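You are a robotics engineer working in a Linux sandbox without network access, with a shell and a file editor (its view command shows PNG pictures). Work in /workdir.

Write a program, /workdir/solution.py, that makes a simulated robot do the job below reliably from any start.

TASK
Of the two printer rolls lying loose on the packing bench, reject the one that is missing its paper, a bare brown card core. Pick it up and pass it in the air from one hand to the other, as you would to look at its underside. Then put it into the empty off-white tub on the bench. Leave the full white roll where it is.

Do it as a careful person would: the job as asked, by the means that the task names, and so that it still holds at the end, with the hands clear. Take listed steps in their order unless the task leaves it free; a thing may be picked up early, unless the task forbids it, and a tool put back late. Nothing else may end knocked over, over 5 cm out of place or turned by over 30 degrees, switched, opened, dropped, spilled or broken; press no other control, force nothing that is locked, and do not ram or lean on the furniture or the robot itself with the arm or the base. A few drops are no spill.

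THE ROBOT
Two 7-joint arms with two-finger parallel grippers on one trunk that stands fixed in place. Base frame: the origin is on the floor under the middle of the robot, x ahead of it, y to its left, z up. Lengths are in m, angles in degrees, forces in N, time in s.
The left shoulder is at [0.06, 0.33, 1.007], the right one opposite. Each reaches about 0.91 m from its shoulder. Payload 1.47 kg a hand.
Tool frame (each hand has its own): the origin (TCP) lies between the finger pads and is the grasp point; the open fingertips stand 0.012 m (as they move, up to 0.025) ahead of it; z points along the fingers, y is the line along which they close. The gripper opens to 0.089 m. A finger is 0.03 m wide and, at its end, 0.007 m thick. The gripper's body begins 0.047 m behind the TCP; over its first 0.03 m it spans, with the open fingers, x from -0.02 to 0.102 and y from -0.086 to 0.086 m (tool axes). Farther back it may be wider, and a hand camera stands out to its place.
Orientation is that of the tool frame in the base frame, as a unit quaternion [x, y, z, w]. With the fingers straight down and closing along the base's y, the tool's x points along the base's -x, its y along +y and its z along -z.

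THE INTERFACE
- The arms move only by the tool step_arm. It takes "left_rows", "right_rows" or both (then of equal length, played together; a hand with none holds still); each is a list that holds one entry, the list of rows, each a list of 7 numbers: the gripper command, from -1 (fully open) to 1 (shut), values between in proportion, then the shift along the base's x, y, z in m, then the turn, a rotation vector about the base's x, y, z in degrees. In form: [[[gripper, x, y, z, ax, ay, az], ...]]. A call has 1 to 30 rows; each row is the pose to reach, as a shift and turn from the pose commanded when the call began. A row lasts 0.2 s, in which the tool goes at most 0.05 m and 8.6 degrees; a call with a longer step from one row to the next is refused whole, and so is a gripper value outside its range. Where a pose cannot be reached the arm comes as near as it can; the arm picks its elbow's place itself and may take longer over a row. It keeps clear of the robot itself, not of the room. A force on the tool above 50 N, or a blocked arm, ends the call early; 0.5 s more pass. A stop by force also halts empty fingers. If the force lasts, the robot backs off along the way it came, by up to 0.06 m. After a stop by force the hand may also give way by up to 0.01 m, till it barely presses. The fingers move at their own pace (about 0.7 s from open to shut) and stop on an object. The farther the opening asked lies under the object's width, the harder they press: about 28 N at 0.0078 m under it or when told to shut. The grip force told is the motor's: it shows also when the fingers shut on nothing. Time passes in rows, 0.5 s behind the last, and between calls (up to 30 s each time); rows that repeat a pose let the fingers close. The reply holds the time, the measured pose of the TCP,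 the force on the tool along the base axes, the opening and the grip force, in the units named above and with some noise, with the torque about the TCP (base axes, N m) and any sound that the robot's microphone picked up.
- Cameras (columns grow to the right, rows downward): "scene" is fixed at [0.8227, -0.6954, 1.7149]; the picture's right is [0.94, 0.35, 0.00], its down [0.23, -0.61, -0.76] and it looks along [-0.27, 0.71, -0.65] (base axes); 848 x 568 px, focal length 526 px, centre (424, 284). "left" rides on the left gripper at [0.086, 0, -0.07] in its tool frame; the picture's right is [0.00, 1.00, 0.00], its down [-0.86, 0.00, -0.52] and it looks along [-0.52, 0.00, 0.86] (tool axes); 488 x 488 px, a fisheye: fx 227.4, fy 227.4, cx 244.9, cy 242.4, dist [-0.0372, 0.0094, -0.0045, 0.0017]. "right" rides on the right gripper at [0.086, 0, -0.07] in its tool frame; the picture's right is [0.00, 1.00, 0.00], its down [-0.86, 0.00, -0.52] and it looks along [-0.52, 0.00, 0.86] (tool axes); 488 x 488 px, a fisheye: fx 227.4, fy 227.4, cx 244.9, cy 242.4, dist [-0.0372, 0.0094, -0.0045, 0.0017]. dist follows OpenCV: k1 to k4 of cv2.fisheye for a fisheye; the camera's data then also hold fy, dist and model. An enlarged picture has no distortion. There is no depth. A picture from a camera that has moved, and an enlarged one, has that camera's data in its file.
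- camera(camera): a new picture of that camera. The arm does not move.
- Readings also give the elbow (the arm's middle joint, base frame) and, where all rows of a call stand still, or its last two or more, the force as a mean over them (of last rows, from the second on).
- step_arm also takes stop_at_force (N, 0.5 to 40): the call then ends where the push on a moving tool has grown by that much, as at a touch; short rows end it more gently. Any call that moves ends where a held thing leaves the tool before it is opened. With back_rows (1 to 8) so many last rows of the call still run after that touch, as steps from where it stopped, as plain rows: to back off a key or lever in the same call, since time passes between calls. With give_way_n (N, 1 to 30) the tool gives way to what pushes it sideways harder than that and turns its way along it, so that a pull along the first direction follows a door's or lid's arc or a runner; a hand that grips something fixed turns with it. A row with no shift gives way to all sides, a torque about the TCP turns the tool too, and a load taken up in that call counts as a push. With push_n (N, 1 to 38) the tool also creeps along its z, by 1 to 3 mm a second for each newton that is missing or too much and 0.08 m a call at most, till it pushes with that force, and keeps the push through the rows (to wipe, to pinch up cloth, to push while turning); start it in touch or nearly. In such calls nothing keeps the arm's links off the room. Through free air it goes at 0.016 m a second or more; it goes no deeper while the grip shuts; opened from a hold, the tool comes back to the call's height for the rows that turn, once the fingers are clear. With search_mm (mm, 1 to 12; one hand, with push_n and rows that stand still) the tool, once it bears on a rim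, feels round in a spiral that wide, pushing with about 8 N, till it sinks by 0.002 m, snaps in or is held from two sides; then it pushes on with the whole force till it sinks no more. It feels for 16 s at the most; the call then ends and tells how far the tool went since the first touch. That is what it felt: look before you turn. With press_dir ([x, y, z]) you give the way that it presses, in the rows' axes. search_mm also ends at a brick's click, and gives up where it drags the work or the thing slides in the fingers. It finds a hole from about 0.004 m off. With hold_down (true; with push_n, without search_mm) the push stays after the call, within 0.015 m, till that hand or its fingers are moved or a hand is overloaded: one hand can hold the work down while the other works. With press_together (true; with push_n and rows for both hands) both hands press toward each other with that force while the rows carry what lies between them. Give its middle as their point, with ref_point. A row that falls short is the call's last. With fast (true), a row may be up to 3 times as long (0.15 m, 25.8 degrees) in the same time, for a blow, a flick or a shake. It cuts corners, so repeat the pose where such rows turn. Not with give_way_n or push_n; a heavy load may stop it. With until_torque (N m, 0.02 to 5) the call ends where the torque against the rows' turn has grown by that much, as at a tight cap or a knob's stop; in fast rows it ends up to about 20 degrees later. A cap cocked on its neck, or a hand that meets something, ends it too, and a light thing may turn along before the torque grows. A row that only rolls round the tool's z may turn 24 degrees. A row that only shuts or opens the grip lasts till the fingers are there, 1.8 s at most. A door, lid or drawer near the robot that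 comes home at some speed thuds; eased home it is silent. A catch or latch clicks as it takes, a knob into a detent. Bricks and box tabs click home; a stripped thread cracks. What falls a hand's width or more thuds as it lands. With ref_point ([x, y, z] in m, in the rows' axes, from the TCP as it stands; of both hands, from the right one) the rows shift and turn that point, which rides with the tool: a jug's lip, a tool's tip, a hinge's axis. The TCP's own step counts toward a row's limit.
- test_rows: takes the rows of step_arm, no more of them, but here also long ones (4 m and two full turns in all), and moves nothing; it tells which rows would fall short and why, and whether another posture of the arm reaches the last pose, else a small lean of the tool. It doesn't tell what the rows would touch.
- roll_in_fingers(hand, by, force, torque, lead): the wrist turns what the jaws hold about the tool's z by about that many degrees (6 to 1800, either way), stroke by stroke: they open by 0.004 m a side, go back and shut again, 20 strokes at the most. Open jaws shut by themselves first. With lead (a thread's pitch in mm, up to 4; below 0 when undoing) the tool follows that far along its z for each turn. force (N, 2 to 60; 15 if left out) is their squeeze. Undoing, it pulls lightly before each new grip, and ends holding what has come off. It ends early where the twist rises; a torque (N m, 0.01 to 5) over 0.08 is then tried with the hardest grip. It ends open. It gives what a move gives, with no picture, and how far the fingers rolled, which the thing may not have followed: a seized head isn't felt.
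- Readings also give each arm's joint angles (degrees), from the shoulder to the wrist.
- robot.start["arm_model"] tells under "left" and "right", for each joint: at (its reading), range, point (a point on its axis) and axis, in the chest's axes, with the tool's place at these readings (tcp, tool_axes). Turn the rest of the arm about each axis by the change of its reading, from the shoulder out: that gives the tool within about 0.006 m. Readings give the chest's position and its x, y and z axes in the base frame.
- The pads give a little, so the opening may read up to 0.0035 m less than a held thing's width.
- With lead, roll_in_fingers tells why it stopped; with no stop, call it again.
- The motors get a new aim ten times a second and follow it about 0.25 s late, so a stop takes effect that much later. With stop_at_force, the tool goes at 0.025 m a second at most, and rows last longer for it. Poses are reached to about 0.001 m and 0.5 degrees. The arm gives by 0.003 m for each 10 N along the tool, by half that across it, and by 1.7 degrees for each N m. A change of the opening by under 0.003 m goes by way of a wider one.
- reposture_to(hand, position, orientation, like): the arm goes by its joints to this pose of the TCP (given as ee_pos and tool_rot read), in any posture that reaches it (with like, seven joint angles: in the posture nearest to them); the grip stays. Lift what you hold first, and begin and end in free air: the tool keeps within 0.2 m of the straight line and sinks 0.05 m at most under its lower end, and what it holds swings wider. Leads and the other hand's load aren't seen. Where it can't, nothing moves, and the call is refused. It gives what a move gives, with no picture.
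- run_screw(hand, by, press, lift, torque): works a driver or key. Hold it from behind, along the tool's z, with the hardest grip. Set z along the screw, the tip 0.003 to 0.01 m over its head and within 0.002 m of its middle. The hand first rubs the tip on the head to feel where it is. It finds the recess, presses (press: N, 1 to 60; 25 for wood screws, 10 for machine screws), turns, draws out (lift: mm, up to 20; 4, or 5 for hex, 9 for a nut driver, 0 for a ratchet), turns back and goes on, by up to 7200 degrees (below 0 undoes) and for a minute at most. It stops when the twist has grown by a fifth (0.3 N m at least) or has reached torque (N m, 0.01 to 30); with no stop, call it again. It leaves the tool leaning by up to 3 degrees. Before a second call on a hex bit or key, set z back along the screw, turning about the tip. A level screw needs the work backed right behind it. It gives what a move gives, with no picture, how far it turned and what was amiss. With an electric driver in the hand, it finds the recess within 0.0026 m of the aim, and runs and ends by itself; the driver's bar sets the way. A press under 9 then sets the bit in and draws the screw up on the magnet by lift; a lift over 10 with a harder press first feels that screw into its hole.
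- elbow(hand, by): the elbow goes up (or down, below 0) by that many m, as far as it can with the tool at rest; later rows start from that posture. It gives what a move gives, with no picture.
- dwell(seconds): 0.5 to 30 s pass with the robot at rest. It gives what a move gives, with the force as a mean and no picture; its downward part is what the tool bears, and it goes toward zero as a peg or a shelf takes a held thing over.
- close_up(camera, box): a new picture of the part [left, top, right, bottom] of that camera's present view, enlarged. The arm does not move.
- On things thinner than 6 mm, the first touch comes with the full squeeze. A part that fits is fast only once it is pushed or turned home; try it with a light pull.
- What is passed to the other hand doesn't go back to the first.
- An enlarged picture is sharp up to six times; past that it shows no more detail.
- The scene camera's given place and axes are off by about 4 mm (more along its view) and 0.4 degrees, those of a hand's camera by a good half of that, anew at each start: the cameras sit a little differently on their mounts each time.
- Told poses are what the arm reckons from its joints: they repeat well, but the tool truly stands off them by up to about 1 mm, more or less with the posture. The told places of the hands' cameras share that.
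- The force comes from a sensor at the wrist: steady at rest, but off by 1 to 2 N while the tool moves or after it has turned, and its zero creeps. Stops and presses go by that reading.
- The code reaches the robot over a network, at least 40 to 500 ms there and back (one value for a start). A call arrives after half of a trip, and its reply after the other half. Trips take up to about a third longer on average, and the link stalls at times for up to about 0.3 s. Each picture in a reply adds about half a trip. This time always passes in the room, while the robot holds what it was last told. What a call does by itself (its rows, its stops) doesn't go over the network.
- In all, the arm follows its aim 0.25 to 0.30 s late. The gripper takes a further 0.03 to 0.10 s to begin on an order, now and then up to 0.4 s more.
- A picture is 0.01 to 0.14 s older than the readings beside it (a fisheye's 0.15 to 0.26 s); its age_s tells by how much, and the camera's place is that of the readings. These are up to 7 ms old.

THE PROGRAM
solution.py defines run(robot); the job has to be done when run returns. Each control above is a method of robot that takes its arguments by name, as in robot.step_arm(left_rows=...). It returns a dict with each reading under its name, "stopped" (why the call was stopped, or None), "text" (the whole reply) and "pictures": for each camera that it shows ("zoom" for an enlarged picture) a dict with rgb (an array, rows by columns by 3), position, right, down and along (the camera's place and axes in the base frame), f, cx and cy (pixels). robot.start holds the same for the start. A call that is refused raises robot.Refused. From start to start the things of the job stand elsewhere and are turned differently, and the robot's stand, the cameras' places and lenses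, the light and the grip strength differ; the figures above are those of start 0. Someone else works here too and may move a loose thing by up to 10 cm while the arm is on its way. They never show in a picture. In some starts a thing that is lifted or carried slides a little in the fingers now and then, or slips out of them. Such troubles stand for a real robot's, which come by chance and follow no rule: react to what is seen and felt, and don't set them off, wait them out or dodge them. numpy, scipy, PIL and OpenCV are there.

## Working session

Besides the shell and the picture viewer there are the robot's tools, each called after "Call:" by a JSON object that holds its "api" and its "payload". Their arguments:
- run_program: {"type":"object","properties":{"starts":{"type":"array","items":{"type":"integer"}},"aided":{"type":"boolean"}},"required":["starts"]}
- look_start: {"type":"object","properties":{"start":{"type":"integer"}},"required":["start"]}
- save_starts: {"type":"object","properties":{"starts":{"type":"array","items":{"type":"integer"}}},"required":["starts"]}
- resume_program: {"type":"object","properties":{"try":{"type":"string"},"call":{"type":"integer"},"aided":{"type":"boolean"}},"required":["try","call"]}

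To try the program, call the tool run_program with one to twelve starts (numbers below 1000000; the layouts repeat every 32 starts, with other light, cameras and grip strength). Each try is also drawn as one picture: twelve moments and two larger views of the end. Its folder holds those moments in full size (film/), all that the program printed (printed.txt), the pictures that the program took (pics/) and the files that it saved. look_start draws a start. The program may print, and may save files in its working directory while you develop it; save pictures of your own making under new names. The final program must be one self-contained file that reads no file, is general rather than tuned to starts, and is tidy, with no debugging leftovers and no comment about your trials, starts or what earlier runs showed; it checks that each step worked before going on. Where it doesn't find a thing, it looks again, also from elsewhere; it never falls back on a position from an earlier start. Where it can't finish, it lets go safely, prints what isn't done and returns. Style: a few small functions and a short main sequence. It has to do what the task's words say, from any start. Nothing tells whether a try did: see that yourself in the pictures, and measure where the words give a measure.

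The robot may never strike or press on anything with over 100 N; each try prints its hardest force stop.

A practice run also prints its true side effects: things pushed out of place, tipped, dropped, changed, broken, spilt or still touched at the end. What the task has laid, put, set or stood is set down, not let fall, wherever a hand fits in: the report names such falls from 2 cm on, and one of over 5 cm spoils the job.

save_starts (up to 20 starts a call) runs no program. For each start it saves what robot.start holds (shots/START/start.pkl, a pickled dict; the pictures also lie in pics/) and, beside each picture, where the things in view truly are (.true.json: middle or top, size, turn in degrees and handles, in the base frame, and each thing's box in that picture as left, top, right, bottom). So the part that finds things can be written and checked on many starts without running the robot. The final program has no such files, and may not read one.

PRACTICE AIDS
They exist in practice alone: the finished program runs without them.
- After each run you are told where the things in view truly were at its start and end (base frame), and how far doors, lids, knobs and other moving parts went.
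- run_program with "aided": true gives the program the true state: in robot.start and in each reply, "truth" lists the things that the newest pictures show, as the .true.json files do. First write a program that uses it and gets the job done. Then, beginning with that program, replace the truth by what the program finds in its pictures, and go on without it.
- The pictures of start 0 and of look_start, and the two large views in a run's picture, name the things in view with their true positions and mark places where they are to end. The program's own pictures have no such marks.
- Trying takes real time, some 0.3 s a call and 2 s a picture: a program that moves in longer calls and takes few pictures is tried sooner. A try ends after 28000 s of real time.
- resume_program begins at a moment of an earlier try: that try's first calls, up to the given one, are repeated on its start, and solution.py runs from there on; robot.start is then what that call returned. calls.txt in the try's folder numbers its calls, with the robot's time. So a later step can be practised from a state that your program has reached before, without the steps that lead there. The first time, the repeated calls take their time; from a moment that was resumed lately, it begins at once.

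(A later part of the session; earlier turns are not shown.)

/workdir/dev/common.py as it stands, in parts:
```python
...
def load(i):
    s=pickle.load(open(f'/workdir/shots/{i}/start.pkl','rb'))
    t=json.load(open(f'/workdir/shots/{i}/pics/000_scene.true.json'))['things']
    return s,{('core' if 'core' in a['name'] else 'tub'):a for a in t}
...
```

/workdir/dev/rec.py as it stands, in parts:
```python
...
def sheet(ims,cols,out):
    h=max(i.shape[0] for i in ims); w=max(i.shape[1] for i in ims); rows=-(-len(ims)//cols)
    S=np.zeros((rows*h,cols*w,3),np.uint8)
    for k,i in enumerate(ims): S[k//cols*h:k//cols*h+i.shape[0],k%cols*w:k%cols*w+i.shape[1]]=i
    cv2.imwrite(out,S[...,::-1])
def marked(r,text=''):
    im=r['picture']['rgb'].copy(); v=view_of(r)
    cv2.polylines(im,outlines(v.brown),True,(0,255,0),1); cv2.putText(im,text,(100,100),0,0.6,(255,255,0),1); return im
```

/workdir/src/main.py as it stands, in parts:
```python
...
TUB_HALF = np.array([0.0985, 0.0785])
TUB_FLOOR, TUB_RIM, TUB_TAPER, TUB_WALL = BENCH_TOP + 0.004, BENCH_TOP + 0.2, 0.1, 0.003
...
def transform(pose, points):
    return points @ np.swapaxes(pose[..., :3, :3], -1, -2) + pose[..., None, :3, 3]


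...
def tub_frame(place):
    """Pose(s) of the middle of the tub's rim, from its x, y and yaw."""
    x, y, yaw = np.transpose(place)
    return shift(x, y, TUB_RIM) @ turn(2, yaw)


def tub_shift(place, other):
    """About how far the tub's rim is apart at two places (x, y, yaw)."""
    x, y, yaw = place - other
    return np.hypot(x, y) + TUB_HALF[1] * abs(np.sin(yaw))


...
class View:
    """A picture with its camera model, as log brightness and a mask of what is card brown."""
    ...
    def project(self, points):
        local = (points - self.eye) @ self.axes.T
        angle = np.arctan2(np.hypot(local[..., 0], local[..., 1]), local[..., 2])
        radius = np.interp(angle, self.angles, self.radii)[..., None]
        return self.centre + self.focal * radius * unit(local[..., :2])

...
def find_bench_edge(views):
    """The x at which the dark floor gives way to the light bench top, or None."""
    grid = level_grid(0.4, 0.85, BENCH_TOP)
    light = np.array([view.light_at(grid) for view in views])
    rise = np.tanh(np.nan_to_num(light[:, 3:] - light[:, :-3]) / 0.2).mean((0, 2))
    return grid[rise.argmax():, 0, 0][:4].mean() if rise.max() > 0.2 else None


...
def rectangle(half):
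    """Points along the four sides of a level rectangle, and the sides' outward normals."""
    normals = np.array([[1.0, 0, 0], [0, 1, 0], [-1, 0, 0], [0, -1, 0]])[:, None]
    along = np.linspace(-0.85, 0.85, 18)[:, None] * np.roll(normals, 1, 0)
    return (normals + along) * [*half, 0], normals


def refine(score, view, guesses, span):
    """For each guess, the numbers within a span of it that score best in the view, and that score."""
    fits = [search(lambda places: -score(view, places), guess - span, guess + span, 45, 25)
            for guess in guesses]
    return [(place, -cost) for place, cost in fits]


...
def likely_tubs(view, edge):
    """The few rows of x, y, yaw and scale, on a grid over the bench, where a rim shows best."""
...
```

View /workdir/runs/018_start24/film.png

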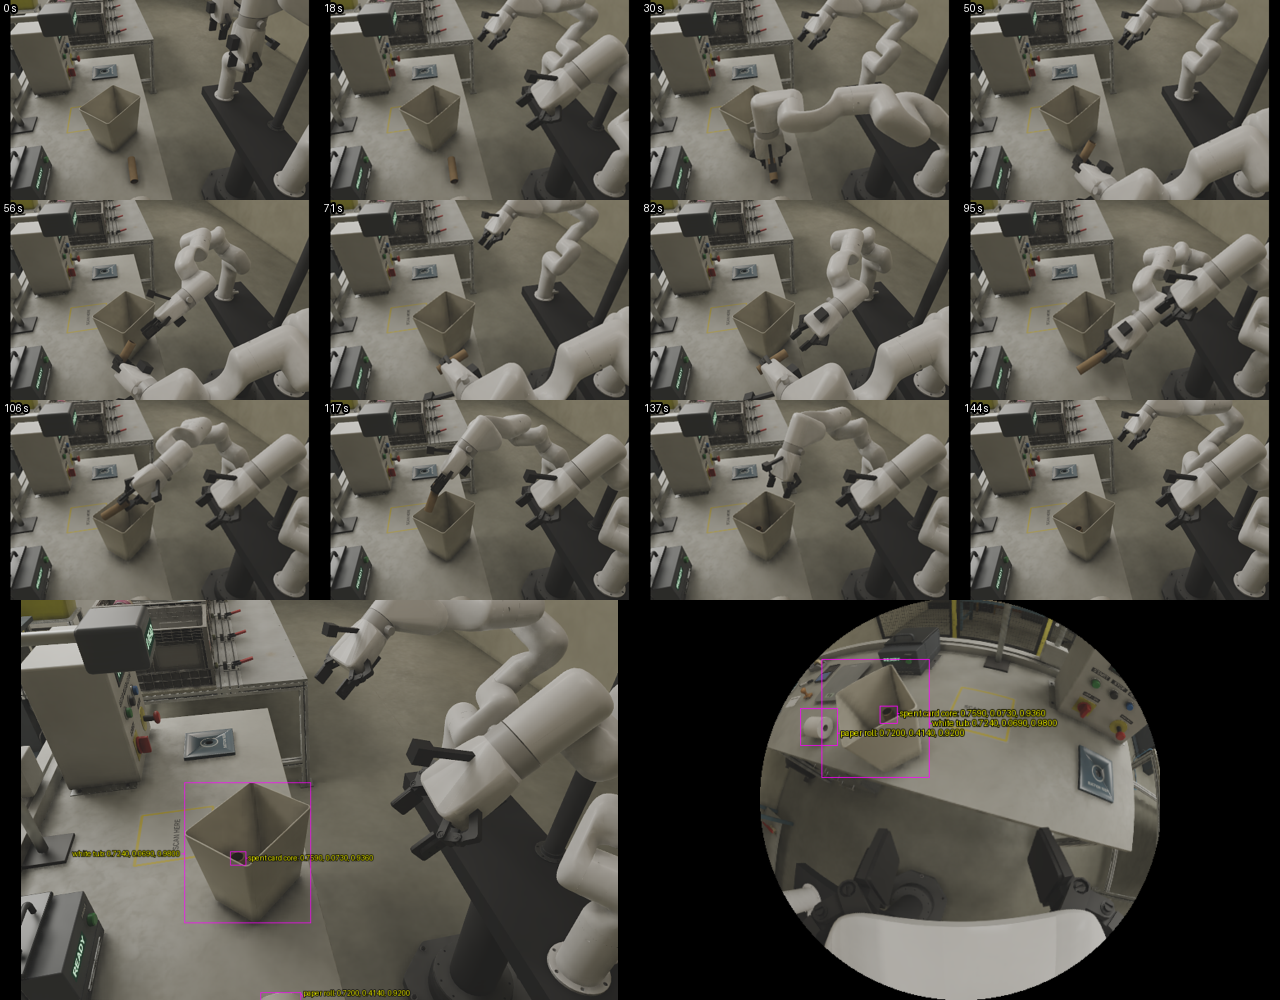

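View /workdir/runs/018_start3011/film.png

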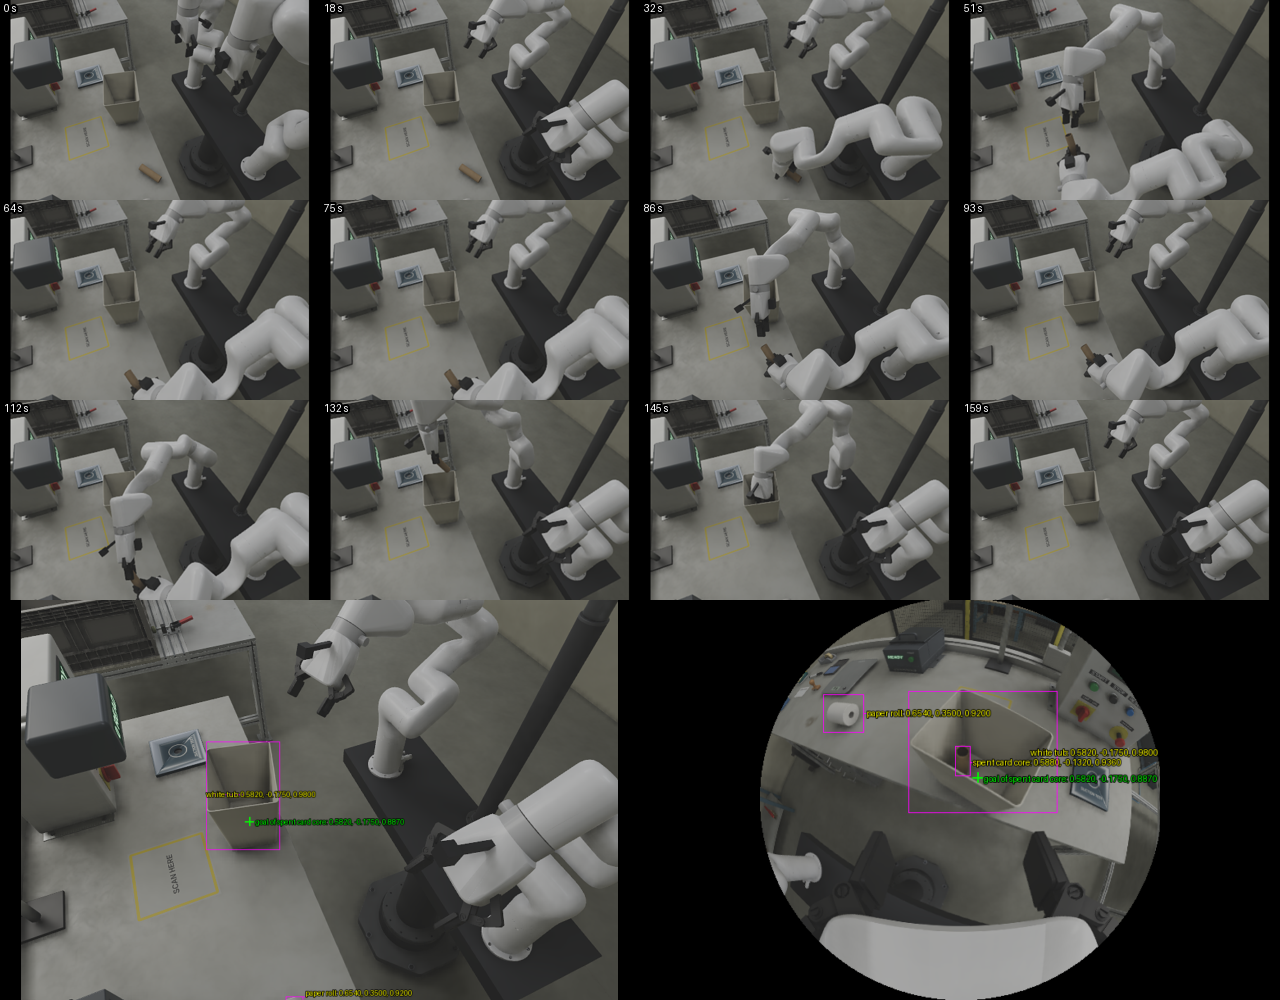

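```bash
cd /workdir && ls runs/018_start3011 runs/018_start3011/pics | head -70 | tr '\n' ' '; echo; cut -c1-110 runs/018_start3011/calls.txt | head -64
```

```text
runs/018_start3011: calls.txt film film.png pics printed.txt solution.py  runs/018_start3011/pics: 000_left.json 000_left.png 000_right.json 000_right.png 000_scene.json 000_scene.png 007_left.json 007_left.png 008_right.json 008_right.png 009_scene.json 009_scene.png 013_left.json 013_left.png 018_scene.json 018_scene.png 019_left.json 019_left.png 026_scene.json 026_scene.png 027_left.json 027_left.png 028_right.json 028_right.png 034_scene.json 034_scene.png 035_left.json 035_left.png 036_right.json 036_right.png 043_scene.json 043_scene.png 044_left.json 044_left.png 045_right.json 045_right.png 048_scene.json 048_scene.png 049_left.json 049_left.png 053_scene.json 053_scene.png 054_left.json 054_left.png 055_right.json 055_right.png 064_scene.json 064_scene.png 067_right.json 067_right.png 068_scene.json 068_scene.png 076_right.json 076_right.png 077_scene.json 077_scene.png 
1 4.9 s step_arm
2 8.9 s step_arm
3 13.4 s step_arm
4 17.9 s step_arm
5 18.0 s camera
6 18.1 s camera
7 18.3 s camera
8 22.6 s step_arm
9 27.2 s step_arm
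10 27.3 s camera
11 30.8 s step_arm
12 32.4 s step_arm
13 33.5 s step_arm
14 33.5 s camera
15 35.0 s camera
16 36.8 s step_arm
17 43.8 s step_arm
18 47.6 s step_arm
19 51.5 s step_arm
20 51.6 s camera
21 53.0 s camera
22 53.1 s camera
23 57.0 s step_arm
24 63.6 s step_arm
25 68.4 s step_arm
26 68.5 s camera
27 69.8 s camera
28 69.9 s camera
29 74.9 s step_arm
30 81.1 s step_arm
31 86.3 s step_arm
32 86.4 s camera
33 87.8 s camera
34 87.9 s camera
35 93.1 s step_arm
36 93.2 s camera
37 94.5 s camera
38 99.9 s step_arm
39 104.7 s step_arm
40 104.8 s camera
41 106.3 s camera
42 106.5 s camera
43 110.0 s step_arm
44 111.7 s step_arm
45 113.1 s step_arm
46 114.5 s step_arm
47 120.9 s step_arm
48 122.5 s step_arm
49 122.7 s camera
50 131.8 s step_arm
51 131.9 s camera
52 132.1 s camera
53 145.0 s step_arm
54 146.4 s step_arm
55 149.7 s step_arm
56 152.2 s step_arm
57 153.8 s step_arm
58 153.9 s camera
59 154.1 s camera
60 158.5 s step_arm
```

```bash
cd /workdir && cat runs/018_start3011/pics/027_left.json | head -c 600; cat > dev/t26.py <<'E'
exec(open('/workdir/dev/rec.py').read())
import json
ims=[]
for n in ('027_left','035_left','044_left','054_left','028_right','036_right','045_right','055_right'):
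    f='runs/018_start3011/pics/'+n; p=json.load(open(f+'.json')); p['rgb']=cv2.imread(f+'.png')[...,::-1].copy()
    ims.append(marked(dict(picture=p),n)[60:440,60:430])
sheet(ims,4,'/tmp/a.png')
E
OMP_NUM_THREADS=1 python3 dev/t26.py
```

```text
{"position": [0.7065, 0.1874, 0.9465], "right": [0.9866, -0.1407, -0.0831], "down": [0.1015, 0.1289, 0.9864], "along": [-0.128, -0.9816, 0.1415], "f": 227.4, "cx": 244.9, "cy": 242.4, "fy": 227.4, "dist": [-0.0372, 0.0094, -0.0045, 0.0017], "model": "fisheye", "age_s": 0.163}
```

View /tmp/a.png

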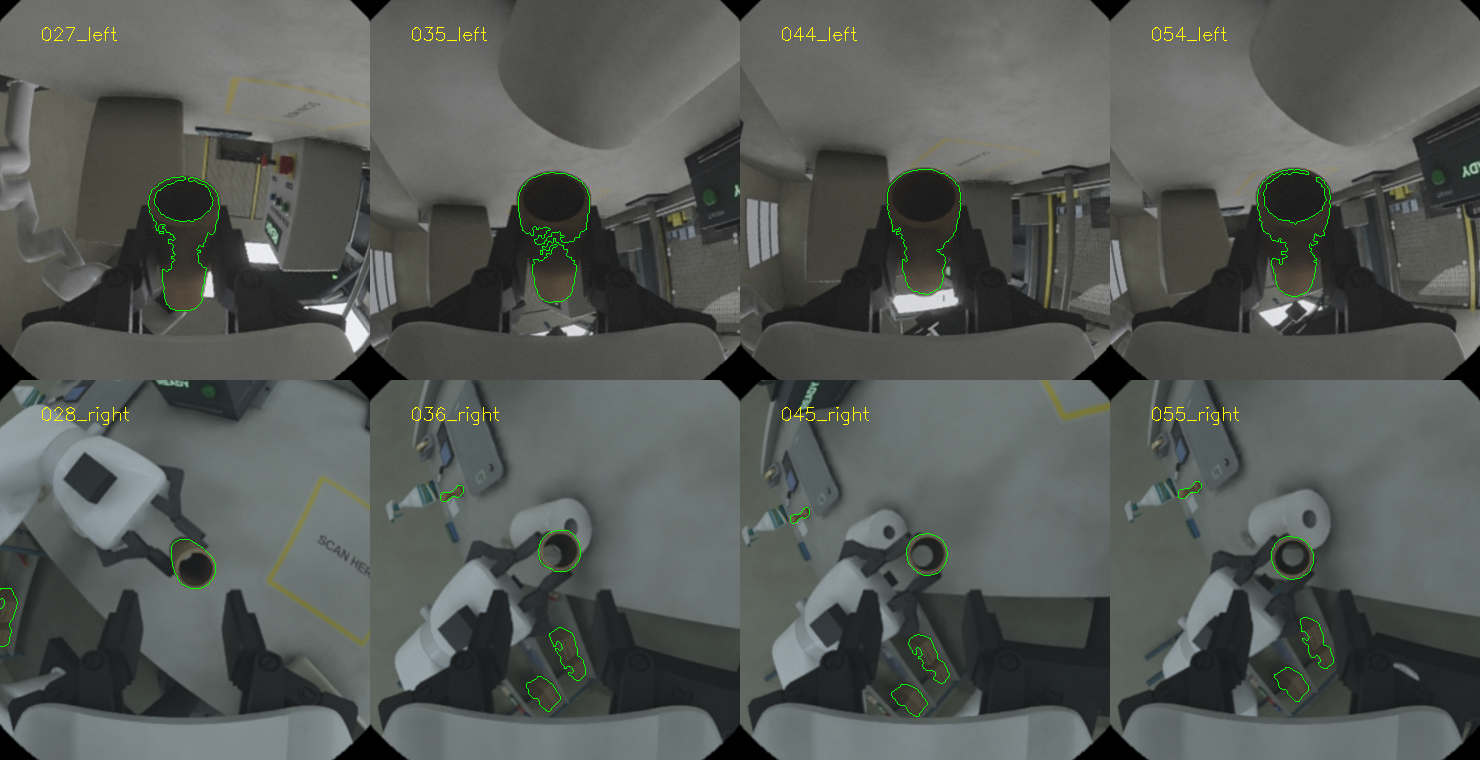

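Call:
{"api": "run_program", "payload": {"starts": [5000,5001,5002,5003,5004,5005,5006,5007,5008,5009,5010,5011]}}

```text
start 5000: the program ran to its end; ended at 116 s after 39 calls; force stops 0; side effects: none; picture: runs/019_start5000/film.png
truly, at the start (base frame, m): spent card core middle [0.625, 0.185, 0.895], turned 34.0 degrees; white tub middle [0.667, -0.081, 0.98], turned 118.0 degrees
truly, at the end (base frame, m): spent card core middle [0.659, -0.033, 0.936], turned 30.0 degrees; white tub middle [0.667, -0.081, 0.98], turned 118.0 degrees; paper roll middle [0.64, 0.35, 0.92], turned -90.0 degrees
truly, parts that move: print button slides from 0 (shut) to 5 (open) mm: -0 at the start, -0 to -0 on the way, -0 at the end; printer lid turns from 0 (shut) to 100 (open) degrees: -0 at the start, -0 to -0 on the way, -0 at the end; kitchen scale tare button slides from 0 (shut) to 2 (open) mm: -0 at the start, -0 to -0 on the way, -0 at the end
Done: the core was passed from hand to hand and is in the tub.

start 5001: the program ran to its end; ended at 145 s after 46 calls; force stops 0; side effects: none; picture: runs/019_start5001/film.png
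truly, at the start (base frame, m): spent card core middle [0.665, 0.16, 0.895], turned 138.0 degrees; white tub middle [0.79, -0.217, 0.98], turned -102.0 degrees
truly, at the end (base frame, m): spent card core middle [0.806, -0.201, 0.936], turned -41.0 degrees; white tub middle [0.79, -0.217, 0.98], turned -102.0 degrees; paper roll middle [0.773, 0.3, 0.92], turned -90.0 degrees
truly, parts that move: print button slides from 0 (shut) to 5 (open) mm: -0 at the start, -0 to -0 on the way, -0 at the end; kitchen scale tare button slides from 0 (shut) to 2 (open) mm: -0 at the start, -0 to -0 on the way, -0 at the end; printer lid turns from 0 (shut) to 100 (open) degrees: -0 at the start, -0 to -0 on the way, -0 at the end; start button slides from 0 (shut) to 5 (open) mm: -0 at the start, -0 to -0 on the way, -0 at the end; stop button slides from 0 (shut) to 5 (open) mm: -0 at the start, -0 to -0 on the way, -0 at the end; main switch turns from 0 (shut) to 90 (open) degrees: 90 at the start, 90 to 90 on the way, 90 at the end
Done: the core was passed from hand to hand and is in the tub.

start 5002: the program ran to its end; ended at 102 s after 39 calls; force stops 0; side effects: none; picture: runs/019_start5002/film.png
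truly, at the start (base frame, m): spent card core middle [0.765, 0.198, 0.895], turned -14.0 degrees; white tub middle [0.824, -0.336, 0.98], turned -26.0 degrees
truly, at the end (base frame, m): spent card core middle [0.845, -0.34, 0.936], turned -61.0 degrees; white tub middle [0.824, -0.336, 0.98], turned -26.0 degrees; paper roll middle [0.826, 0.3, 0.92], turned -90.0 degrees
truly, parts that move: print button slides from 0 (shut) to 5 (open) mm: -0 at the start, -0 to -0 on the way, -0 at the end; kitchen scale tare button slides from 0 (shut) to 2 (open) mm: -0 at the start, -0 to -0 on the way, -0 at the end; start button slides from 0 (shut) to 5 (open) mm: -0 at the start, -0 to -0 on the way, -0 at the end; main switch turns from 0 (shut) to 90 (open) degrees: 90 at the start, 90 to 90 on the way, 90 at the end; emergency stop button slides from 0 (shut) to 13 (open) mm: 0 at the start, 0 to 0 on the way, 0 at the end; stop button slides from 0 (shut) to 5 (open) mm: -0 at the start, -0 to -0 on the way, -0 at the end; reset button slides from 0 (shut) to 5 (open) mm: -0 at the start, -0 to -0 on the way, -0 at the end
Done: the core was passed from hand to hand and is in the tub.

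start 5003: the program ran to its end; ended at 144 s after 48 calls; force stops 0; side effects: none; picture: runs/019_start5003/film.png
truly, at the start (base frame, m): spent card core middle [0.609, 0.32, 0.895], turned 104.0 degrees; white tub middle [0.685, 0.028, 0.98], turned 99.0 degrees
truly, at the end (base frame, m): spent card core middle [0.735, 0.018, 0.936], turned -57.0 degrees; white tub middle [0.725, -0.007, 0.98], turned 99.0 degrees; paper roll middle [0.729, 0.45, 0.92], turned -90.0 degrees
truly, parts that move: print button slides from 0 (shut) to 5 (open) mm: -0 at the start, -0 to -0 on the way, -0 at the end; kitchen scale tare button slides from 0 (shut) to 2 (open) mm: -0 at the start, -0 to -0 on the way, -0 at the end; printer lid turns from 0 (shut) to 100 (open) degrees: -0 at the start, -0 to -0 on the way, -0 at the end; start button slides from 0 (shut) to 5 (open) mm: -0 at the start, -0 to -0 on the way, -0 at the end; main switch turns from 0 (shut) to 90 (open) degrees: 90 at the start, 90 to 90 on the way, 90 at the end; stop button slides from 0 (shut) to 5 (open) mm: -0 at the start, -0 to -0 on the way, -0 at the end
Done: the core was passed from hand to hand and is in the tub.

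start 5004: the program ran to its end; ended at 119 s after 45 calls; force stops 0; side effects: none; picture: runs/019_start5004/film.png
truly, at the start (base frame, m): spent card core middle [0.808, 0.151, 0.895], turned 168.0 degrees; white tub middle [0.811, -0.121, 0.98], turned 79.0 degrees
truly, at the end (base frame, m): spent card core middle [0.838, -0.123, 0.936], turned -149.0 degrees; white tub middle [0.811, -0.121, 0.98], turned 79.0 degrees; paper roll middle [0.77, 0.418, 0.92], turned -90.0 degrees
truly, parts that move: print button slides from 0 (shut) to 5 (open) mm: -0 at the start, -0 to -0 on the way, -0 at the end; printer lid turns from 0 (shut) to 100 (open) degrees: -0 at the start, -0 to -0 on the way, -0 at the end; kitchen scale tare button slides from 0 (shut) to 2 (open) mm: -0 at the start, -0 to -0 on the way, -0 at the end; start button slides from 0 (shut) to 5 (open) mm: -0 at the start, -0 to -0 on the way, -0 at the end; main switch turns from 0 (shut) to 90 (open) degrees: 90 at the start, 90 to 90 on the way, 90 at the end
Done: the core was passed from hand to hand and is in the tub.

start 5005: the program ran to its end; ended at 101 s after 39 calls; force stops 0; side effects: none; picture: runs/019_start5005/film.png
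truly, at the start (base frame, m): spent card core middle [0.795, 0.142, 0.895], turned -26.0 degrees; white tub middle [0.735, -0.203, 0.98], turned -57.0 degrees
truly, at the end (base frame, m): spent card core middle [0.77, -0.22, 0.936], turned -92.0 degrees; white tub middle [0.735, -0.203, 0.98], turned -57.0 degrees; paper roll middle [0.808, 0.3, 0.92], turned -90.0 degrees
truly, parts that move: print button slides from 0 (shut) to 5 (open) mm: -0 at the start, -0 to -0 on the way, -0 at the end; kitchen scale tare button slides from 0 (shut) to 2 (open) mm: -0 at the start, -0 to -0 on the way, -0 at the end; printer lid turns from 0 (shut) to 100 (open) degrees: -0 at the start, -0 to -0 on the way, -0 at the end; start button slides from 0 (shut) to 5 (open) mm: -0 at the start, -0 to -0 on the way, -0 at the end; main switch turns from 0 (shut) to 90 (open) degrees: 90 at the start, 90 to 90 on the way, 90 at the end; stop button slides from 0 (shut) to 5 (open) mm: -0 at the start, -0 to -0 on the way, -0 at the end
Done: the core was passed from hand to hand and is in the tub.

start 5006: the program ran to its end; ended at 110 s after 43 calls; force stops 0; side effects: none; picture: runs/019_start5006/film.png
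truly, at the start (base frame, m): spent card core middle [0.768, 0.265, 0.895], turned 96.0 degrees; white tub middle [0.846, -0.297, 0.98], turned 101.0 degrees
truly, at the end (base frame, m): spent card core middle [0.819, -0.287, 0.936], turned -68.0 degrees; white tub middle [0.846, -0.297, 0.98], turned 101.0 degrees; paper roll middle [0.863, 0.35, 0.92], turned -90.0 degrees
truly, parts that move: kitchen scale tare button slides from 0 (shut) to 2 (open) mm: -0 at the start, -0 to -0 on the way, -0 at the end; print button slides from 0 (shut) to 5 (open) mm: -0 at the start, -0 to -0 on the way, -0 at the end; start button slides from 0 (shut) to 5 (open) mm: -0 at the start, -0 to -0 on the way, -0 at the end; main switch turns from 0 (shut) to 90 (open) degrees: 90 at the start, 90 to 90 on the way, 90 at the end; stop button slides from 0 (shut) to 5 (open) mm: -0 at the start, -0 to -0 on the way, -0 at the end; reset button slides from 0 (shut) to 5 (open) mm: -0 at the start, -0 to -0 on the way, -0 at the end; emergency stop button slides from 0 (shut) to 13 (open) mm: 0 at the start, 0 to 0 on the way, 0 at the end
Done: the core was passed from hand to hand and is in the tub.

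start 5007: the program ran to its end; ended at 120 s after 43 calls; force stops 0; side effects: none; picture: runs/019_start5007/film.png
truly, at the start (base frame, m): spent card core middle [0.78, 0.206, 0.895], turned 51.0 degrees; white tub middle [0.753, -0.063, 0.98], turned -25.0 degrees
truly, at the end (base frame, m): spent card core middle [0.786, -0.075, 0.936], turned -124.0 degrees; white tub middle [0.753, -0.063, 0.98], turned -25.0 degrees; paper roll middle [0.72, 0.342, 0.92], turned -90.0 degrees
truly, parts that move: print button slides from 0 (shut) to 5 (open) mm: -0 at the start, -0 to -0 on the way, -0 at the end; printer lid turns from 0 (shut) to 100 (open) degrees: -0 at the start, -0 to -0 on the way, -0 at the end
Done: the core was passed from hand to hand and is in the tub.

start 5008: the program ran to its end; ended at 121 s after 39 calls; force stops 0; side effects: none; picture: runs/019_start5008/film.png
truly, at the start (base frame, m): spent card core middle [0.738, 0.222, 0.895], turned -35.0 degrees; white tub middle [0.726, -0.018, 0.98], turned 129.0 degrees
truly, at the end (base frame, m): spent card core middle [0.766, -0.046, 0.936], turned -27.0 degrees; white tub middle [0.726, -0.018, 0.98], turned 129.0 degrees; paper roll middle [0.67, 0.408, 0.92], turned -90.0 degrees
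truly, parts that move: print button slides from 0 (shut) to 5 (open) mm: -0 at the start, -0 to -0 on the way, -0 at the end; printer lid turns from 0 (shut) to 100 (open) degrees: -0 at the start, -0 to -0 on the way, -0 at the end; kitchen scale tare button slides from 0 (shut) to 2 (open) mm: -0 at the start, -0 to -0 on the way, -0 at the end
Done: the core was passed from hand to hand and is in the tub.

start 5009: the program ran to its end; ended at 115 s after 45 calls; force stops 0; side effects: none; picture: runs/019_start5009/film.png
truly, at the start (base frame, m): spent card core middle [0.613, 0.138, 0.895], turned 45.0 degrees; white tub middle [0.665, -0.191, 0.98], turned 62.0 degrees
truly, at the end (base frame, m): spent card core middle [0.667, -0.189, 0.936], turned 28.0 degrees; white tub middle [0.665, -0.191, 0.98], turned 62.0 degrees; paper roll middle [0.62, 0.423, 0.92], turned -90.0 degrees
truly, parts that move: print button slides from 0 (shut) to 5 (open) mm: -0 at the start, -0 to -0 on the way, -0 at the end; printer lid turns from 0 (shut) to 100 (open) degrees: -0 at the start, -0 to -0 on the way, -0 at the end; main switch turns from 0 (shut) to 90 (open) degrees: 90 at the start, 90 to 90 on the way, 90 at the end; start button slides from 0 (shut) to 5 (open) mm: -0 at the start, -0 to -0 on the way, -0 at the end; stop button slides from 0 (shut) to 5 (open) mm: -0 at the start, -0 to -0 on the way, -0 at the end
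Done: the core was passed from hand to hand and is in the tub.

start 5010: the program ran to its end; ended at 123 s after 43 calls; force stops 0; side effects: none; picture: runs/019_start5010/film.png
truly, at the start (base frame, m): spent card core middle [0.785, 0.211, 0.895], turned 101.0 degrees; white tub middle [0.872, -0.122, 0.98], turned 148.0 degrees
truly, at the end (base frame, m): spent card core middle [0.869, -0.148, 0.936], turned 168.0 degrees; white tub middle [0.872, -0.122, 0.98], turned 148.0 degrees; paper roll middle [0.758, 0.4, 0.92], turned -90.0 degrees
truly, parts that move: print button slides from 0 (shut) to 5 (open) mm: -0 at the start, -0 to -0 on the way, -0 at the end; kitchen scale tare button slides from 0 (shut) to 2 (open) mm: -0 at the start, -0 to -0 on the way, -0 at the end; start button slides from 0 (shut) to 5 (open) mm: -0 at the start, -0 to -0 on the way, -0 at the end; main switch turns from 0 (shut) to 90 (open) degrees: 90 at the start, 90 to 90 on the way, 90 at the end; stop button slides from 0 (shut) to 5 (open) mm: -0 at the start, -0 to -0 on the way, -0 at the end; reset button slides from 0 (shut) to 5 (open) mm: -0 at the start, -0 to -0 on the way, -0 at the end
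Done: the core was passed from hand to hand and is in the tub.

start 5011: the program ran to its end; ended at 123 s after 42 calls; force stops 0; side effects: none; picture: runs/019_start5011/film.png
truly, at the start (base frame, m): spent card core middle [0.683, 0.243, 0.895], turned 156.0 degrees; white tub middle [0.771, -0.099, 0.98], turned 100.0 degrees
truly, at the end (base frame, m): spent card core middle [0.808, -0.109, 0.936], turned -94.0 degrees; white tub middle [0.771, -0.099, 0.98], turned 100.0 degrees; paper roll middle [0.737, 0.4, 0.92], turned -90.0 degrees
truly, parts that move: print button slides from 0 (shut) to 5 (open) mm: -0 at the start, -0 to -0 on the way, -0 at the end; printer lid turns from 0 (shut) to 100 (open) degrees: -0 at the start, -0 to -0 on the way, -0 at the end; kitchen scale tare button slides from 0 (shut) to 2 (open) mm: -0 at the start, -0 to -0 on the way, -0 at the end; start button slides from 0 (shut) to 5 (open) mm: -0 at the start, -0 to -0 on the way, -0 at the end; stop button slides from 0 (shut) to 5 (open) mm: -0 at the start, -0 to -0 on the way, -0 at the end; main switch turns from 0 (shut) to 90 (open) degrees: 90 at the start, 90 to 90 on the way, 90 at the end; reset button slides from 0 (shut) to 5 (open) mm: -0 at the start, -0 to -0 on the way, -0 at the end
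Done: the core was passed from hand to hand and is in the tub.
```

Call:
{"api": "run_program", "payload": {"starts": [70004,70005,70006,70007,70008,70009,70010,70011,70012,70013,70014,70015]}}

```text
start 70004: the program ran to its end; ended at 108 s after 42 calls; force stops 0; side effects: none; picture: runs/020_start70004/film.png
truly, at the start (base frame, m): spent card core middle [0.732, 0.189, 0.895], turned -99.0 degrees; white tub middle [0.794, -0.126, 0.98], turned -115.0 degrees
truly, at the end (base frame, m): spent card core middle [0.817, -0.104, 0.936], turned -89.0 degrees; white tub middle [0.794, -0.126, 0.98], turned -115.0 degrees; paper roll middle [0.824, 0.4, 0.92], turned -90.0 degrees
truly, parts that move: print button slides from 0 (shut) to 5 (open) mm: -0 at the start, -0 to -0 on the way, -0 at the end; printer lid turns from 0 (shut) to 100 (open) degrees: -0 at the start, -0 to -0 on the way, -0 at the end; start button slides from 0 (shut) to 5 (open) mm: -0 at the start, -0 to -0 on the way, -0 at the end; main switch turns from 0 (shut) to 90 (open) degrees: 90 at the start, 90 to 90 on the way, 90 at the end
Done: the core was passed from hand to hand and is in the tub.

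start 70005: the program ran to its end; ended at 129 s after 45 calls; force stops 0; side effects: none; picture: runs/020_start70005/film.png
truly, at the start (base frame, m): spent card core middle [0.703, 0.162, 0.895], turned 29.0 degrees; white tub middle [0.717, -0.242, 0.98], turned 12.0 degrees
truly, at the end (base frame, m): spent card core middle [0.743, -0.24, 0.936], turned -77.0 degrees; white tub middle [0.717, -0.242, 0.98], turned 12.0 degrees; paper roll middle [0.72, 0.289, 0.92], turned -90.0 degrees
truly, parts that move: print button slides from 0 (shut) to 5 (open) mm: -0 at the start, -0 to -0 on the way, -0 at the end; printer lid turns from 0 (shut) to 100 (open) degrees: -0 at the start, -0 to -0 on the way, -0 at the end; kitchen scale tare button slides from 0 (shut) to 2 (open) mm: -0 at the start, -0 to -0 on the way, -0 at the end; start button slides from 0 (shut) to 5 (open) mm: -0 at the start, -0 to -0 on the way, -0 at the end; main switch turns from 0 (shut) to 90 (open) degrees: 90 at the start, 90 to 90 on the way, 90 at the end
Done: the core was passed from hand to hand and is in the tub.

start 70006: the program ran to its end; ended at 120 s after 43 calls; force stops 0; side effects: none; picture: runs/020_start70006/film.png
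truly, at the start (base frame, m): spent card core middle [0.729, 0.161, 0.895], turned -38.0 degrees; white tub middle [0.794, -0.198, 0.98], turned -169.0 degrees
truly, at the end (base frame, m): spent card core middle [0.823, -0.192, 0.936], turned -37.0 degrees; white tub middle [0.794, -0.198, 0.98], turned -169.0 degrees; paper roll middle [0.72, 0.402, 0.92], turned -90.0 degrees
truly, parts that move: print button slides from 0 (shut) to 5 (open) mm: -0 at the start, -0 to -0 on the way, -0 at the end; printer lid turns from 0 (shut) to 100 (open) degrees: -0 at the start, -0 to -0 on the way, -0 at the end; kitchen scale tare button slides from 0 (shut) to 2 (open) mm: -0 at the start, -0 to -0 on the way, -0 at the end; main switch turns from 0 (shut) to 90 (open) degrees: 90 at the start, 90 to 90 on the way, 90 at the end; start button slides from 0 (shut) to 5 (open) mm: -0 at the start, -0 to -0 on the way, -0 at the end; stop button slides from 0 (shut) to 5 (open) mm: -0 at the start, -0 to -0 on the way, -0 at the end
Done: the core was passed from hand to hand and is in the tub.

start 70007: the program ran to its end; ended at 106 s after 40 calls; force stops 0; side effects: none; picture: runs/020_start70007/film.png
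truly, at the start (base frame, m): spent card core middle [0.767, 0.133, 0.895], turned 116.0 degrees; white tub middle [0.791, -0.232, 0.98], turned -157.0 degrees
truly, at the end (base frame, m): spent card core middle [0.813, -0.227, 0.936], turned 160.0 degrees; white tub middle [0.791, -0.232, 0.98], turned -157.0 degrees; paper roll middle [0.77, 0.383, 0.92], turned -90.0 degrees
truly, parts that move: print button slides from 0 (shut) to 5 (open) mm: -0 at the start, -0 to -0 on the way, -0 at the end; kitchen scale tare button slides from 0 (shut) to 2 (open) mm: -0 at the start, -0 to -0 on the way, -0 at the end; printer lid turns from 0 (shut) to 100 (open) degrees: -0 at the start, -0 to -0 on the way, -0 at the end; start button slides from 0 (shut) to 5 (open) mm: -0 at the start, -0 to -0 on the way, -0 at the end; main switch turns from 0 (shut) to 90 (open) degrees: 90 at the start, 90 to 90 on the way, 90 at the end; emergency stop button slides from 0 (shut) to 13 (open) mm: 0 at the start, 0 to 0 on the way, 0 at the end; stop button slides from 0 (shut) to 5 (open) mm: -0 at the start, -0 to -0 on the way, -0 at the end
Done: the core was passed from hand to hand and is in the tub.

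start 70008: the program ran to its end; ended at 143 s after 48 calls; force stops 0; side effects: none; picture: runs/020_start70008/film.png
truly, at the start (base frame, m): spent card core middle [0.725, 0.214, 0.895], turned -90.0 degrees; white tub middle [0.775, 0.011, 0.98], turned 45.0 degrees
truly, at the end (base frame, m): spent card core middle [0.848, -0.054, 0.936], turned -136.0 degrees; white tub middle [0.815, -0.064, 0.98], turned 45.0 degrees; paper roll middle [0.72, 0.414, 0.92], turned -90.0 degrees
truly, parts that move: print button slides from 0 (shut) to 5 (open) mm: -0 at the start, -0 to -0 on the way, -0 at the end; printer lid turns from 0 (shut) to 100 (open) degrees: -0 at the start, -0 to -0 on the way, -0 at the end; start button slides from 0 (shut) to 5 (open) mm: -0 at the start, -0 to -0 on the way, -0 at the end; main switch turns from 0 (shut) to 90 (open) degrees: 90 at the start, 90 to 90 on the way, 90 at the end
Done: the core was passed from hand to hand and is in the tub.

start 70009: the program ran to its end; ended at 116 s after 40 calls; force stops 0; side effects: none; picture: runs/020_start70009/film.png
truly, at the start (base frame, m): spent card core middle [0.776, 0.128, 0.895], turned 120.0 degrees; white tub middle [0.812, -0.308, 0.98], turned -99.0 degrees
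truly, at the end (base frame, m): spent card core middle [0.835, -0.304, 0.936], turned -119.0 degrees; white tub middle [0.812, -0.308, 0.98], turned -99.0 degrees; paper roll middle [0.755, 0.25, 0.92], turned -90.0 degrees
truly, parts that move: print button slides from 0 (shut) to 5 (open) mm: -0 at the start, -0 to -0 on the way, -0 at the end; printer lid turns from 0 (shut) to 100 (open) degrees: -0 at the start, -0 to -0 on the way, -0 at the end; kitchen scale tare button slides from 0 (shut) to 2 (open) mm: -0 at the start, -0 to -0 on the way, -0 at the end; start button slides from 0 (shut) to 5 (open) mm: -0 at the start, -0 to -0 on the way, -0 at the end; main switch turns from 0 (shut) to 90 (open) degrees: 90 at the start, 90 to 90 on the way, 90 at the end; stop button slides from 0 (shut) to 5 (open) mm: -0 at the start, -0 to -0 on the way, -0 at the end; reset button slides from 0 (shut) to 5 (open) mm: -0 at the start, -0 to -0 on the way, -0 at the end; emergency stop button slides from 0 (shut) to 13 (open) mm: 0 at the start, 0 to 0 on the way, 0 at the end
Done: the core was passed from hand to hand and is in the tub.

start 70010: the program ran to its end; ended at 153 s after 62 calls; force stops 0; side effects: none; picture: runs/020_start70010/film.png
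truly, at the start (base frame, m): spent card core middle [0.662, 0.273, 0.895], turned -175.0 degrees; white tub middle [0.745, 0.026, 0.98], turned -97.0 degrees
truly, at the end (base frame, m): spent card core middle [0.779, 0.023, 0.936], turned 143.0 degrees; white tub middle [0.745, 0.026, 0.98], turned -97.0 degrees; paper roll middle [0.67, 0.523, 0.92], turned -90.0 degrees
truly, parts that move: print button slides from 0 (shut) to 5 (open) mm: -0 at the start, -0 to -0 on the way, -0 at the end; printer lid turns from 0 (shut) to 100 (open) degrees: -0 at the start, -0 to -0 on the way, -0 at the end; start button slides from 0 (shut) to 5 (open) mm: -0 at the start, -0 to -0 on the way, -0 at the end; main switch turns from 0 (shut) to 90 (open) degrees: 90 at the start, 90 to 90 on the way, 90 at the end
Setback: the tub is not to be seen under the hand.
Setback: the tub is not to be seen under the hand.
Setback: the tub is not to be seen under the hand.
Setback: the tub is not to be seen under the hand.
Setback: the tub is not to be seen under the hand.
Setback: the tub is not to be seen under the hand.
Done: the core was passed from hand to hand and is in the tub.

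start 70011: the program ran to its end; ended at 122 s after 40 calls; force stops 0; side effects: none; picture: runs/020_start70011/film.png
truly, at the start (base frame, m): spent card core middle [0.723, 0.099, 0.895], turned -37.0 degrees; white tub middle [0.681, -0.41, 0.98], turned -57.0 degrees
truly, at the end (base frame, m): spent card core middle [0.695, -0.431, 0.936], turned -51.0 degrees; white tub middle [0.681, -0.41, 0.98], turned -57.0 degrees; paper roll middle [0.734, 0.25, 0.92], turned -90.0 degrees
truly, parts that move: print button slides from 0 (shut) to 5 (open) mm: -0 at the start, -0 to -0 on the way, -0 at the end; kitchen scale tare button slides from 0 (shut) to 2 (open) mm: -0 at the start, -0 to -0 on the way, -0 at the end; printer lid turns from 0 (shut) to 100 (open) degrees: -0 at the start, -0 to -0 on the way, -0 at the end; start button slides from 0 (shut) to 5 (open) mm: -0 at the start, -0 to -0 on the way, -0 at the end; stop button slides from 0 (shut) to 5 (open) mm: -0 at the start, -0 to -0 on the way, -0 at the end; main switch turns from 0 (shut) to 90 (open) degrees: 90 at the start, 90 to 90 on the way, 90 at the end; reset button slides from 0 (shut) to 5 (open) mm: -0 at the start, -0 to -0 on the way, -0 at the end; emergency stop button slides from 0 (shut) to 13 (open) mm: 0 at the start, 0 to 0 on the way, 0 at the end
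Done: the core was passed from hand to hand and is in the tub.

start 70012: the program ran to its end; ended at 107 s after 39 calls; force stops 0; side effects: none; picture: runs/020_start70012/film.png
truly, at the start (base frame, m): spent card core middle [0.613, 0.202, 0.895], turned 64.0 degrees; white tub middle [0.696, -0.226, 0.98], turned -131.0 degrees
truly, at the end (base frame, m): spent card core middle [0.711, -0.21, 0.936], turned 24.0 degrees; white tub middle [0.696, -0.226, 0.98], turned -131.0 degrees; paper roll middle [0.729, 0.4, 0.92], turned -90.0 degrees
truly, parts that move: print button slides from 0 (shut) to 5 (open) mm: -0 at the start, -0 to -0 on the way, -0 at the end; kitchen scale tare button slides from 0 (shut) to 2 (open) mm: -0 at the start, -0 to -0 on the way, -0 at the end; printer lid turns from 0 (shut) to 100 (open) degrees: -0 at the start, -0 to -0 on the way, -0 at the end; start button slides from 0 (shut) to 5 (open) mm: -0 at the start, -0 to -0 on the way, -0 at the end; stop button slides from 0 (shut) to 5 (open) mm: -0 at the start, -0 to -0 on the way, -0 at the end; main switch turns from 0 (shut) to 90 (open) degrees: 90 at the start, 90 to 90 on the way, 90 at the end; reset button slides from 0 (shut) to 5 (open) mm: -0 at the start, -0 to -0 on the way, -0 at the end
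Done: the core was passed from hand to hand and is in the tub.

start 70013: the program ran to its end; ended at 170 s after 57 calls; force stops 0; side effects: none; picture: runs/020_start70013/film.png
truly, at the start (base frame, m): spent card core middle [0.777, 0.28, 0.895], turned 13.0 degrees; white tub middle [0.808, -0.058, 0.98], turned 75.0 degrees
truly, at the end (base frame, m): spent card core middle [0.805, -0.046, 0.936], turned 174.0 degrees; white tub middle [0.808, -0.058, 0.98], turned 75.0 degrees; paper roll middle [0.82, 0.483, 0.92], turned -90.0 degrees
truly, parts that move: print button slides from 0 (shut) to 5 (open) mm: -0 at the start, -0 to -0 on the way, -0 at the end; printer lid turns from 0 (shut) to 100 (open) degrees: -0 at the start, -0 to -0 on the way, -0 at the end; kitchen scale tare button slides from 0 (shut) to 2 (open) mm: -0 at the start, -0 to -0 on the way, -0 at the end; start button slides from 0 (shut) to 5 (open) mm: -0 at the start, -0 to -0 on the way, -0 at the end
Setback: the tub is not to be seen under the hand.
Setback: the tub is not to be seen under the hand.
Done: the core was passed from hand to hand and is in the tub.

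start 70014: the program ran to its end; ended at 131 s after 48 calls; force stops 0; side effects: none; picture: runs/020_start70014/film.png
truly, at the start (base frame, m): spent card core middle [0.611, 0.245, 0.895], turned -27.0 degrees; white tub middle [0.73, -0.147, 0.98], turned 131.0 degrees
truly, at the end (base frame, m): spent card core middle [0.748, -0.166, 0.936], turned -12.0 degrees; white tub middle [0.73, -0.147, 0.98], turned 131.0 degrees; paper roll middle [0.67, 0.477, 0.92], turned -90.0 degrees
truly, parts that move: print button slides from 0 (shut) to 5 (open) mm: -0 at the start, -0 to -0 on the way, -0 at the end; printer lid turns from 0 (shut) to 100 (open) degrees: -0 at the start, -0 to -0 on the way, -0 at the end; start button slides from 0 (shut) to 5 (open) mm: -0 at the start, -0 to -0 on the way, -0 at the end; main switch turns from 0 (shut) to 90 (open) degrees: 90 at the start, 90 to 90 on the way, 90 at the end; stop button slides from 0 (shut) to 5 (open) mm: -0 at the start, -0 to -0 on the way, -0 at the end; reset button slides from 0 (shut) to 5 (open) mm: -0 at the start, -0 to -0 on the way, -0 at the end; emergency stop button slides from 0 (shut) to 13 (open) mm: 0 at the start, 0 to 0 on the way, 0 at the end
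Done: the core was passed from hand to hand and is in the tub.

start 70015: the program ran to its end; ended at 108 s after 39 calls; force stops 0; side effects: none; picture: runs/020_start70015/film.png
truly, at the start (base frame, m): spent card core middle [0.628, 0.152, 0.895], turned -143.0 degrees; white tub middle [0.717, -0.012, 0.98], turned -15.0 degrees
truly, at the end (base frame, m): spent card core middle [0.751, -0.019, 0.936], turned -151.0 degrees; white tub middle [0.717, -0.012, 0.98], turned -15.0 degrees; paper roll middle [0.67, 0.411, 0.92], turned -90.0 degrees
truly, parts that move: print button slides from 0 (shut) to 5 (open) mm: -0 at the start, -0 to -0 on the way, -0 at the end; printer lid turns from 0 (shut) to 100 (open) degrees: -0 at the start, -0 to -0 on the way, -0 at the end
Done: the core was passed from hand to hand and is in the tub.
```

```bash
cd /workdir && cat > dev/t27.py <<'E'
exec(open('/workdir/dev/rec.py').read())
import json
def pic(f):
    p=json.load(open(f[:-4]+'.json')); p['rgb']=cv2.imread(f)[...,::-1].copy(); return p
ims=[]
for d,t in (('020_start70010',(0.745,0.026,-97)),('020_start70013',(0.808,-0.058,75))):
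    t=np.r_[t[:2],np.radians(t[2])]
    F=sorted(glob.glob('runs/%s/pics/*.png'%d)); edge=find_bench_edge([View(pic(f)) for f in F[:3]]); n=0
    for k,f in enumerate(F):
        if k>8 and 'right' in f and k+1<len(F) and int(F[k+1].split('/')[-1][:3])==int(f.split('/')[-1][:3])+1:
            o=f[5:]
            for g in (f,F[k+1]):
                v=View(pic(g)); fits=refine(tub_score,v,likely_tubs(v,edge),(0.008,0.008,0.05,0.04)); b=max(fits,key=lambda x:x[1])
                tr=refine(tub_score,v,[np.r_[t,1]],(0.012,0.012,0.05,0.04))[0]
                o+=' | best %.2f off %.0f true %.2f off %.0f'%(b[1],1000*tub_shift(b[0][:3],t),tr[1],1000*tub_shift(tr[0][:3],t))
                if n in (0,1):
                    im=pic(g)['rgb']
                    for q in v.project(transform(tub_frame(t),rectangle(TUB_HALF)[0].reshape(-1,3)))[::3]: cv2.circle(im,tuple(np.int32(q)),1,(255,0,0),-1)
                    if 'scene' in g:
                        c=np.int32(v.project(np.r_[t[:2],TUB_RIM])); im=cv2.resize(im[c[1]-100:c[1]+62,c[0]-81:c[0]+81],(400,400))
                    else: im=im[:400,44:444]
                    ims.append(im)
            n+=1; print(o)
sheet(ims,4,'/tmp/a.png')
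E
OMP_NUM_THREADS=1 python3 dev/t27.py
```

```text
020_start70010/pics/039_right.png | best 0.24 off 225 true 0.18 off 1 | best 0.60 off 5 true 0.60 off 5
020_start70010/pics/043_right.png | best 0.23 off 246 true 0.18 off 3 | best 0.56 off 6 true 0.56 off 6
020_start70010/pics/046_right.png | best 0.23 off 243 true 0.18 off 6 | best 0.56 off 6 true 0.56 off 6
020_start70010/pics/049_right.png | best 0.23 off 244 true 0.18 off 7 | best 0.56 off 6 true 0.56 off 6
020_start70010/pics/052_right.png | best 0.23 off 244 true 0.18 off 3 | best 0.56 off 6 true 0.56 off 6
020_start70010/pics/055_right.png | best 0.23 off 242 true 0.18 off 3 | best 0.56 off 6 true 0.56 off 6
020_start70010/pics/059_right.png | best 0.35 off 3 true 0.35 off 3 | best 0.61 off 5 true 0.61 off 6
020_start70010/pics/063_right.png | best 0.27 off 2 true 0.27 off 2 | best 0.61 off 6 true 0.61 off 6
020_start70010/pics/072_right.png | best 0.48 off 2 true 0.48 off 2 | best 0.62 off 5 true 0.62 off 5
020_start70013/pics/055_right.png | best 0.32 off 2 true 0.32 off 2 | best 0.56 off 5 true 0.56 off 5
020_start70013/pics/058_right.png | best 0.27 off 307 true 0.27 off 5 | best 0.55 off 5 true 0.55 off 5
020_start70013/pics/061_right.png | best 0.28 off 328 true 0.27 off 4 | best 0.55 off 5 true 0.55 off 5
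020_start70013/pics/064_right.png | best 0.28 off 3 true 0.28 off 3 | best 0.55 off 5 true 0.55 off 5
020_start70013/pics/073_right.png | best 0.59 off 1 true 0.59 off 1 | best 0.68 off 6 true 0.68 off 6
```

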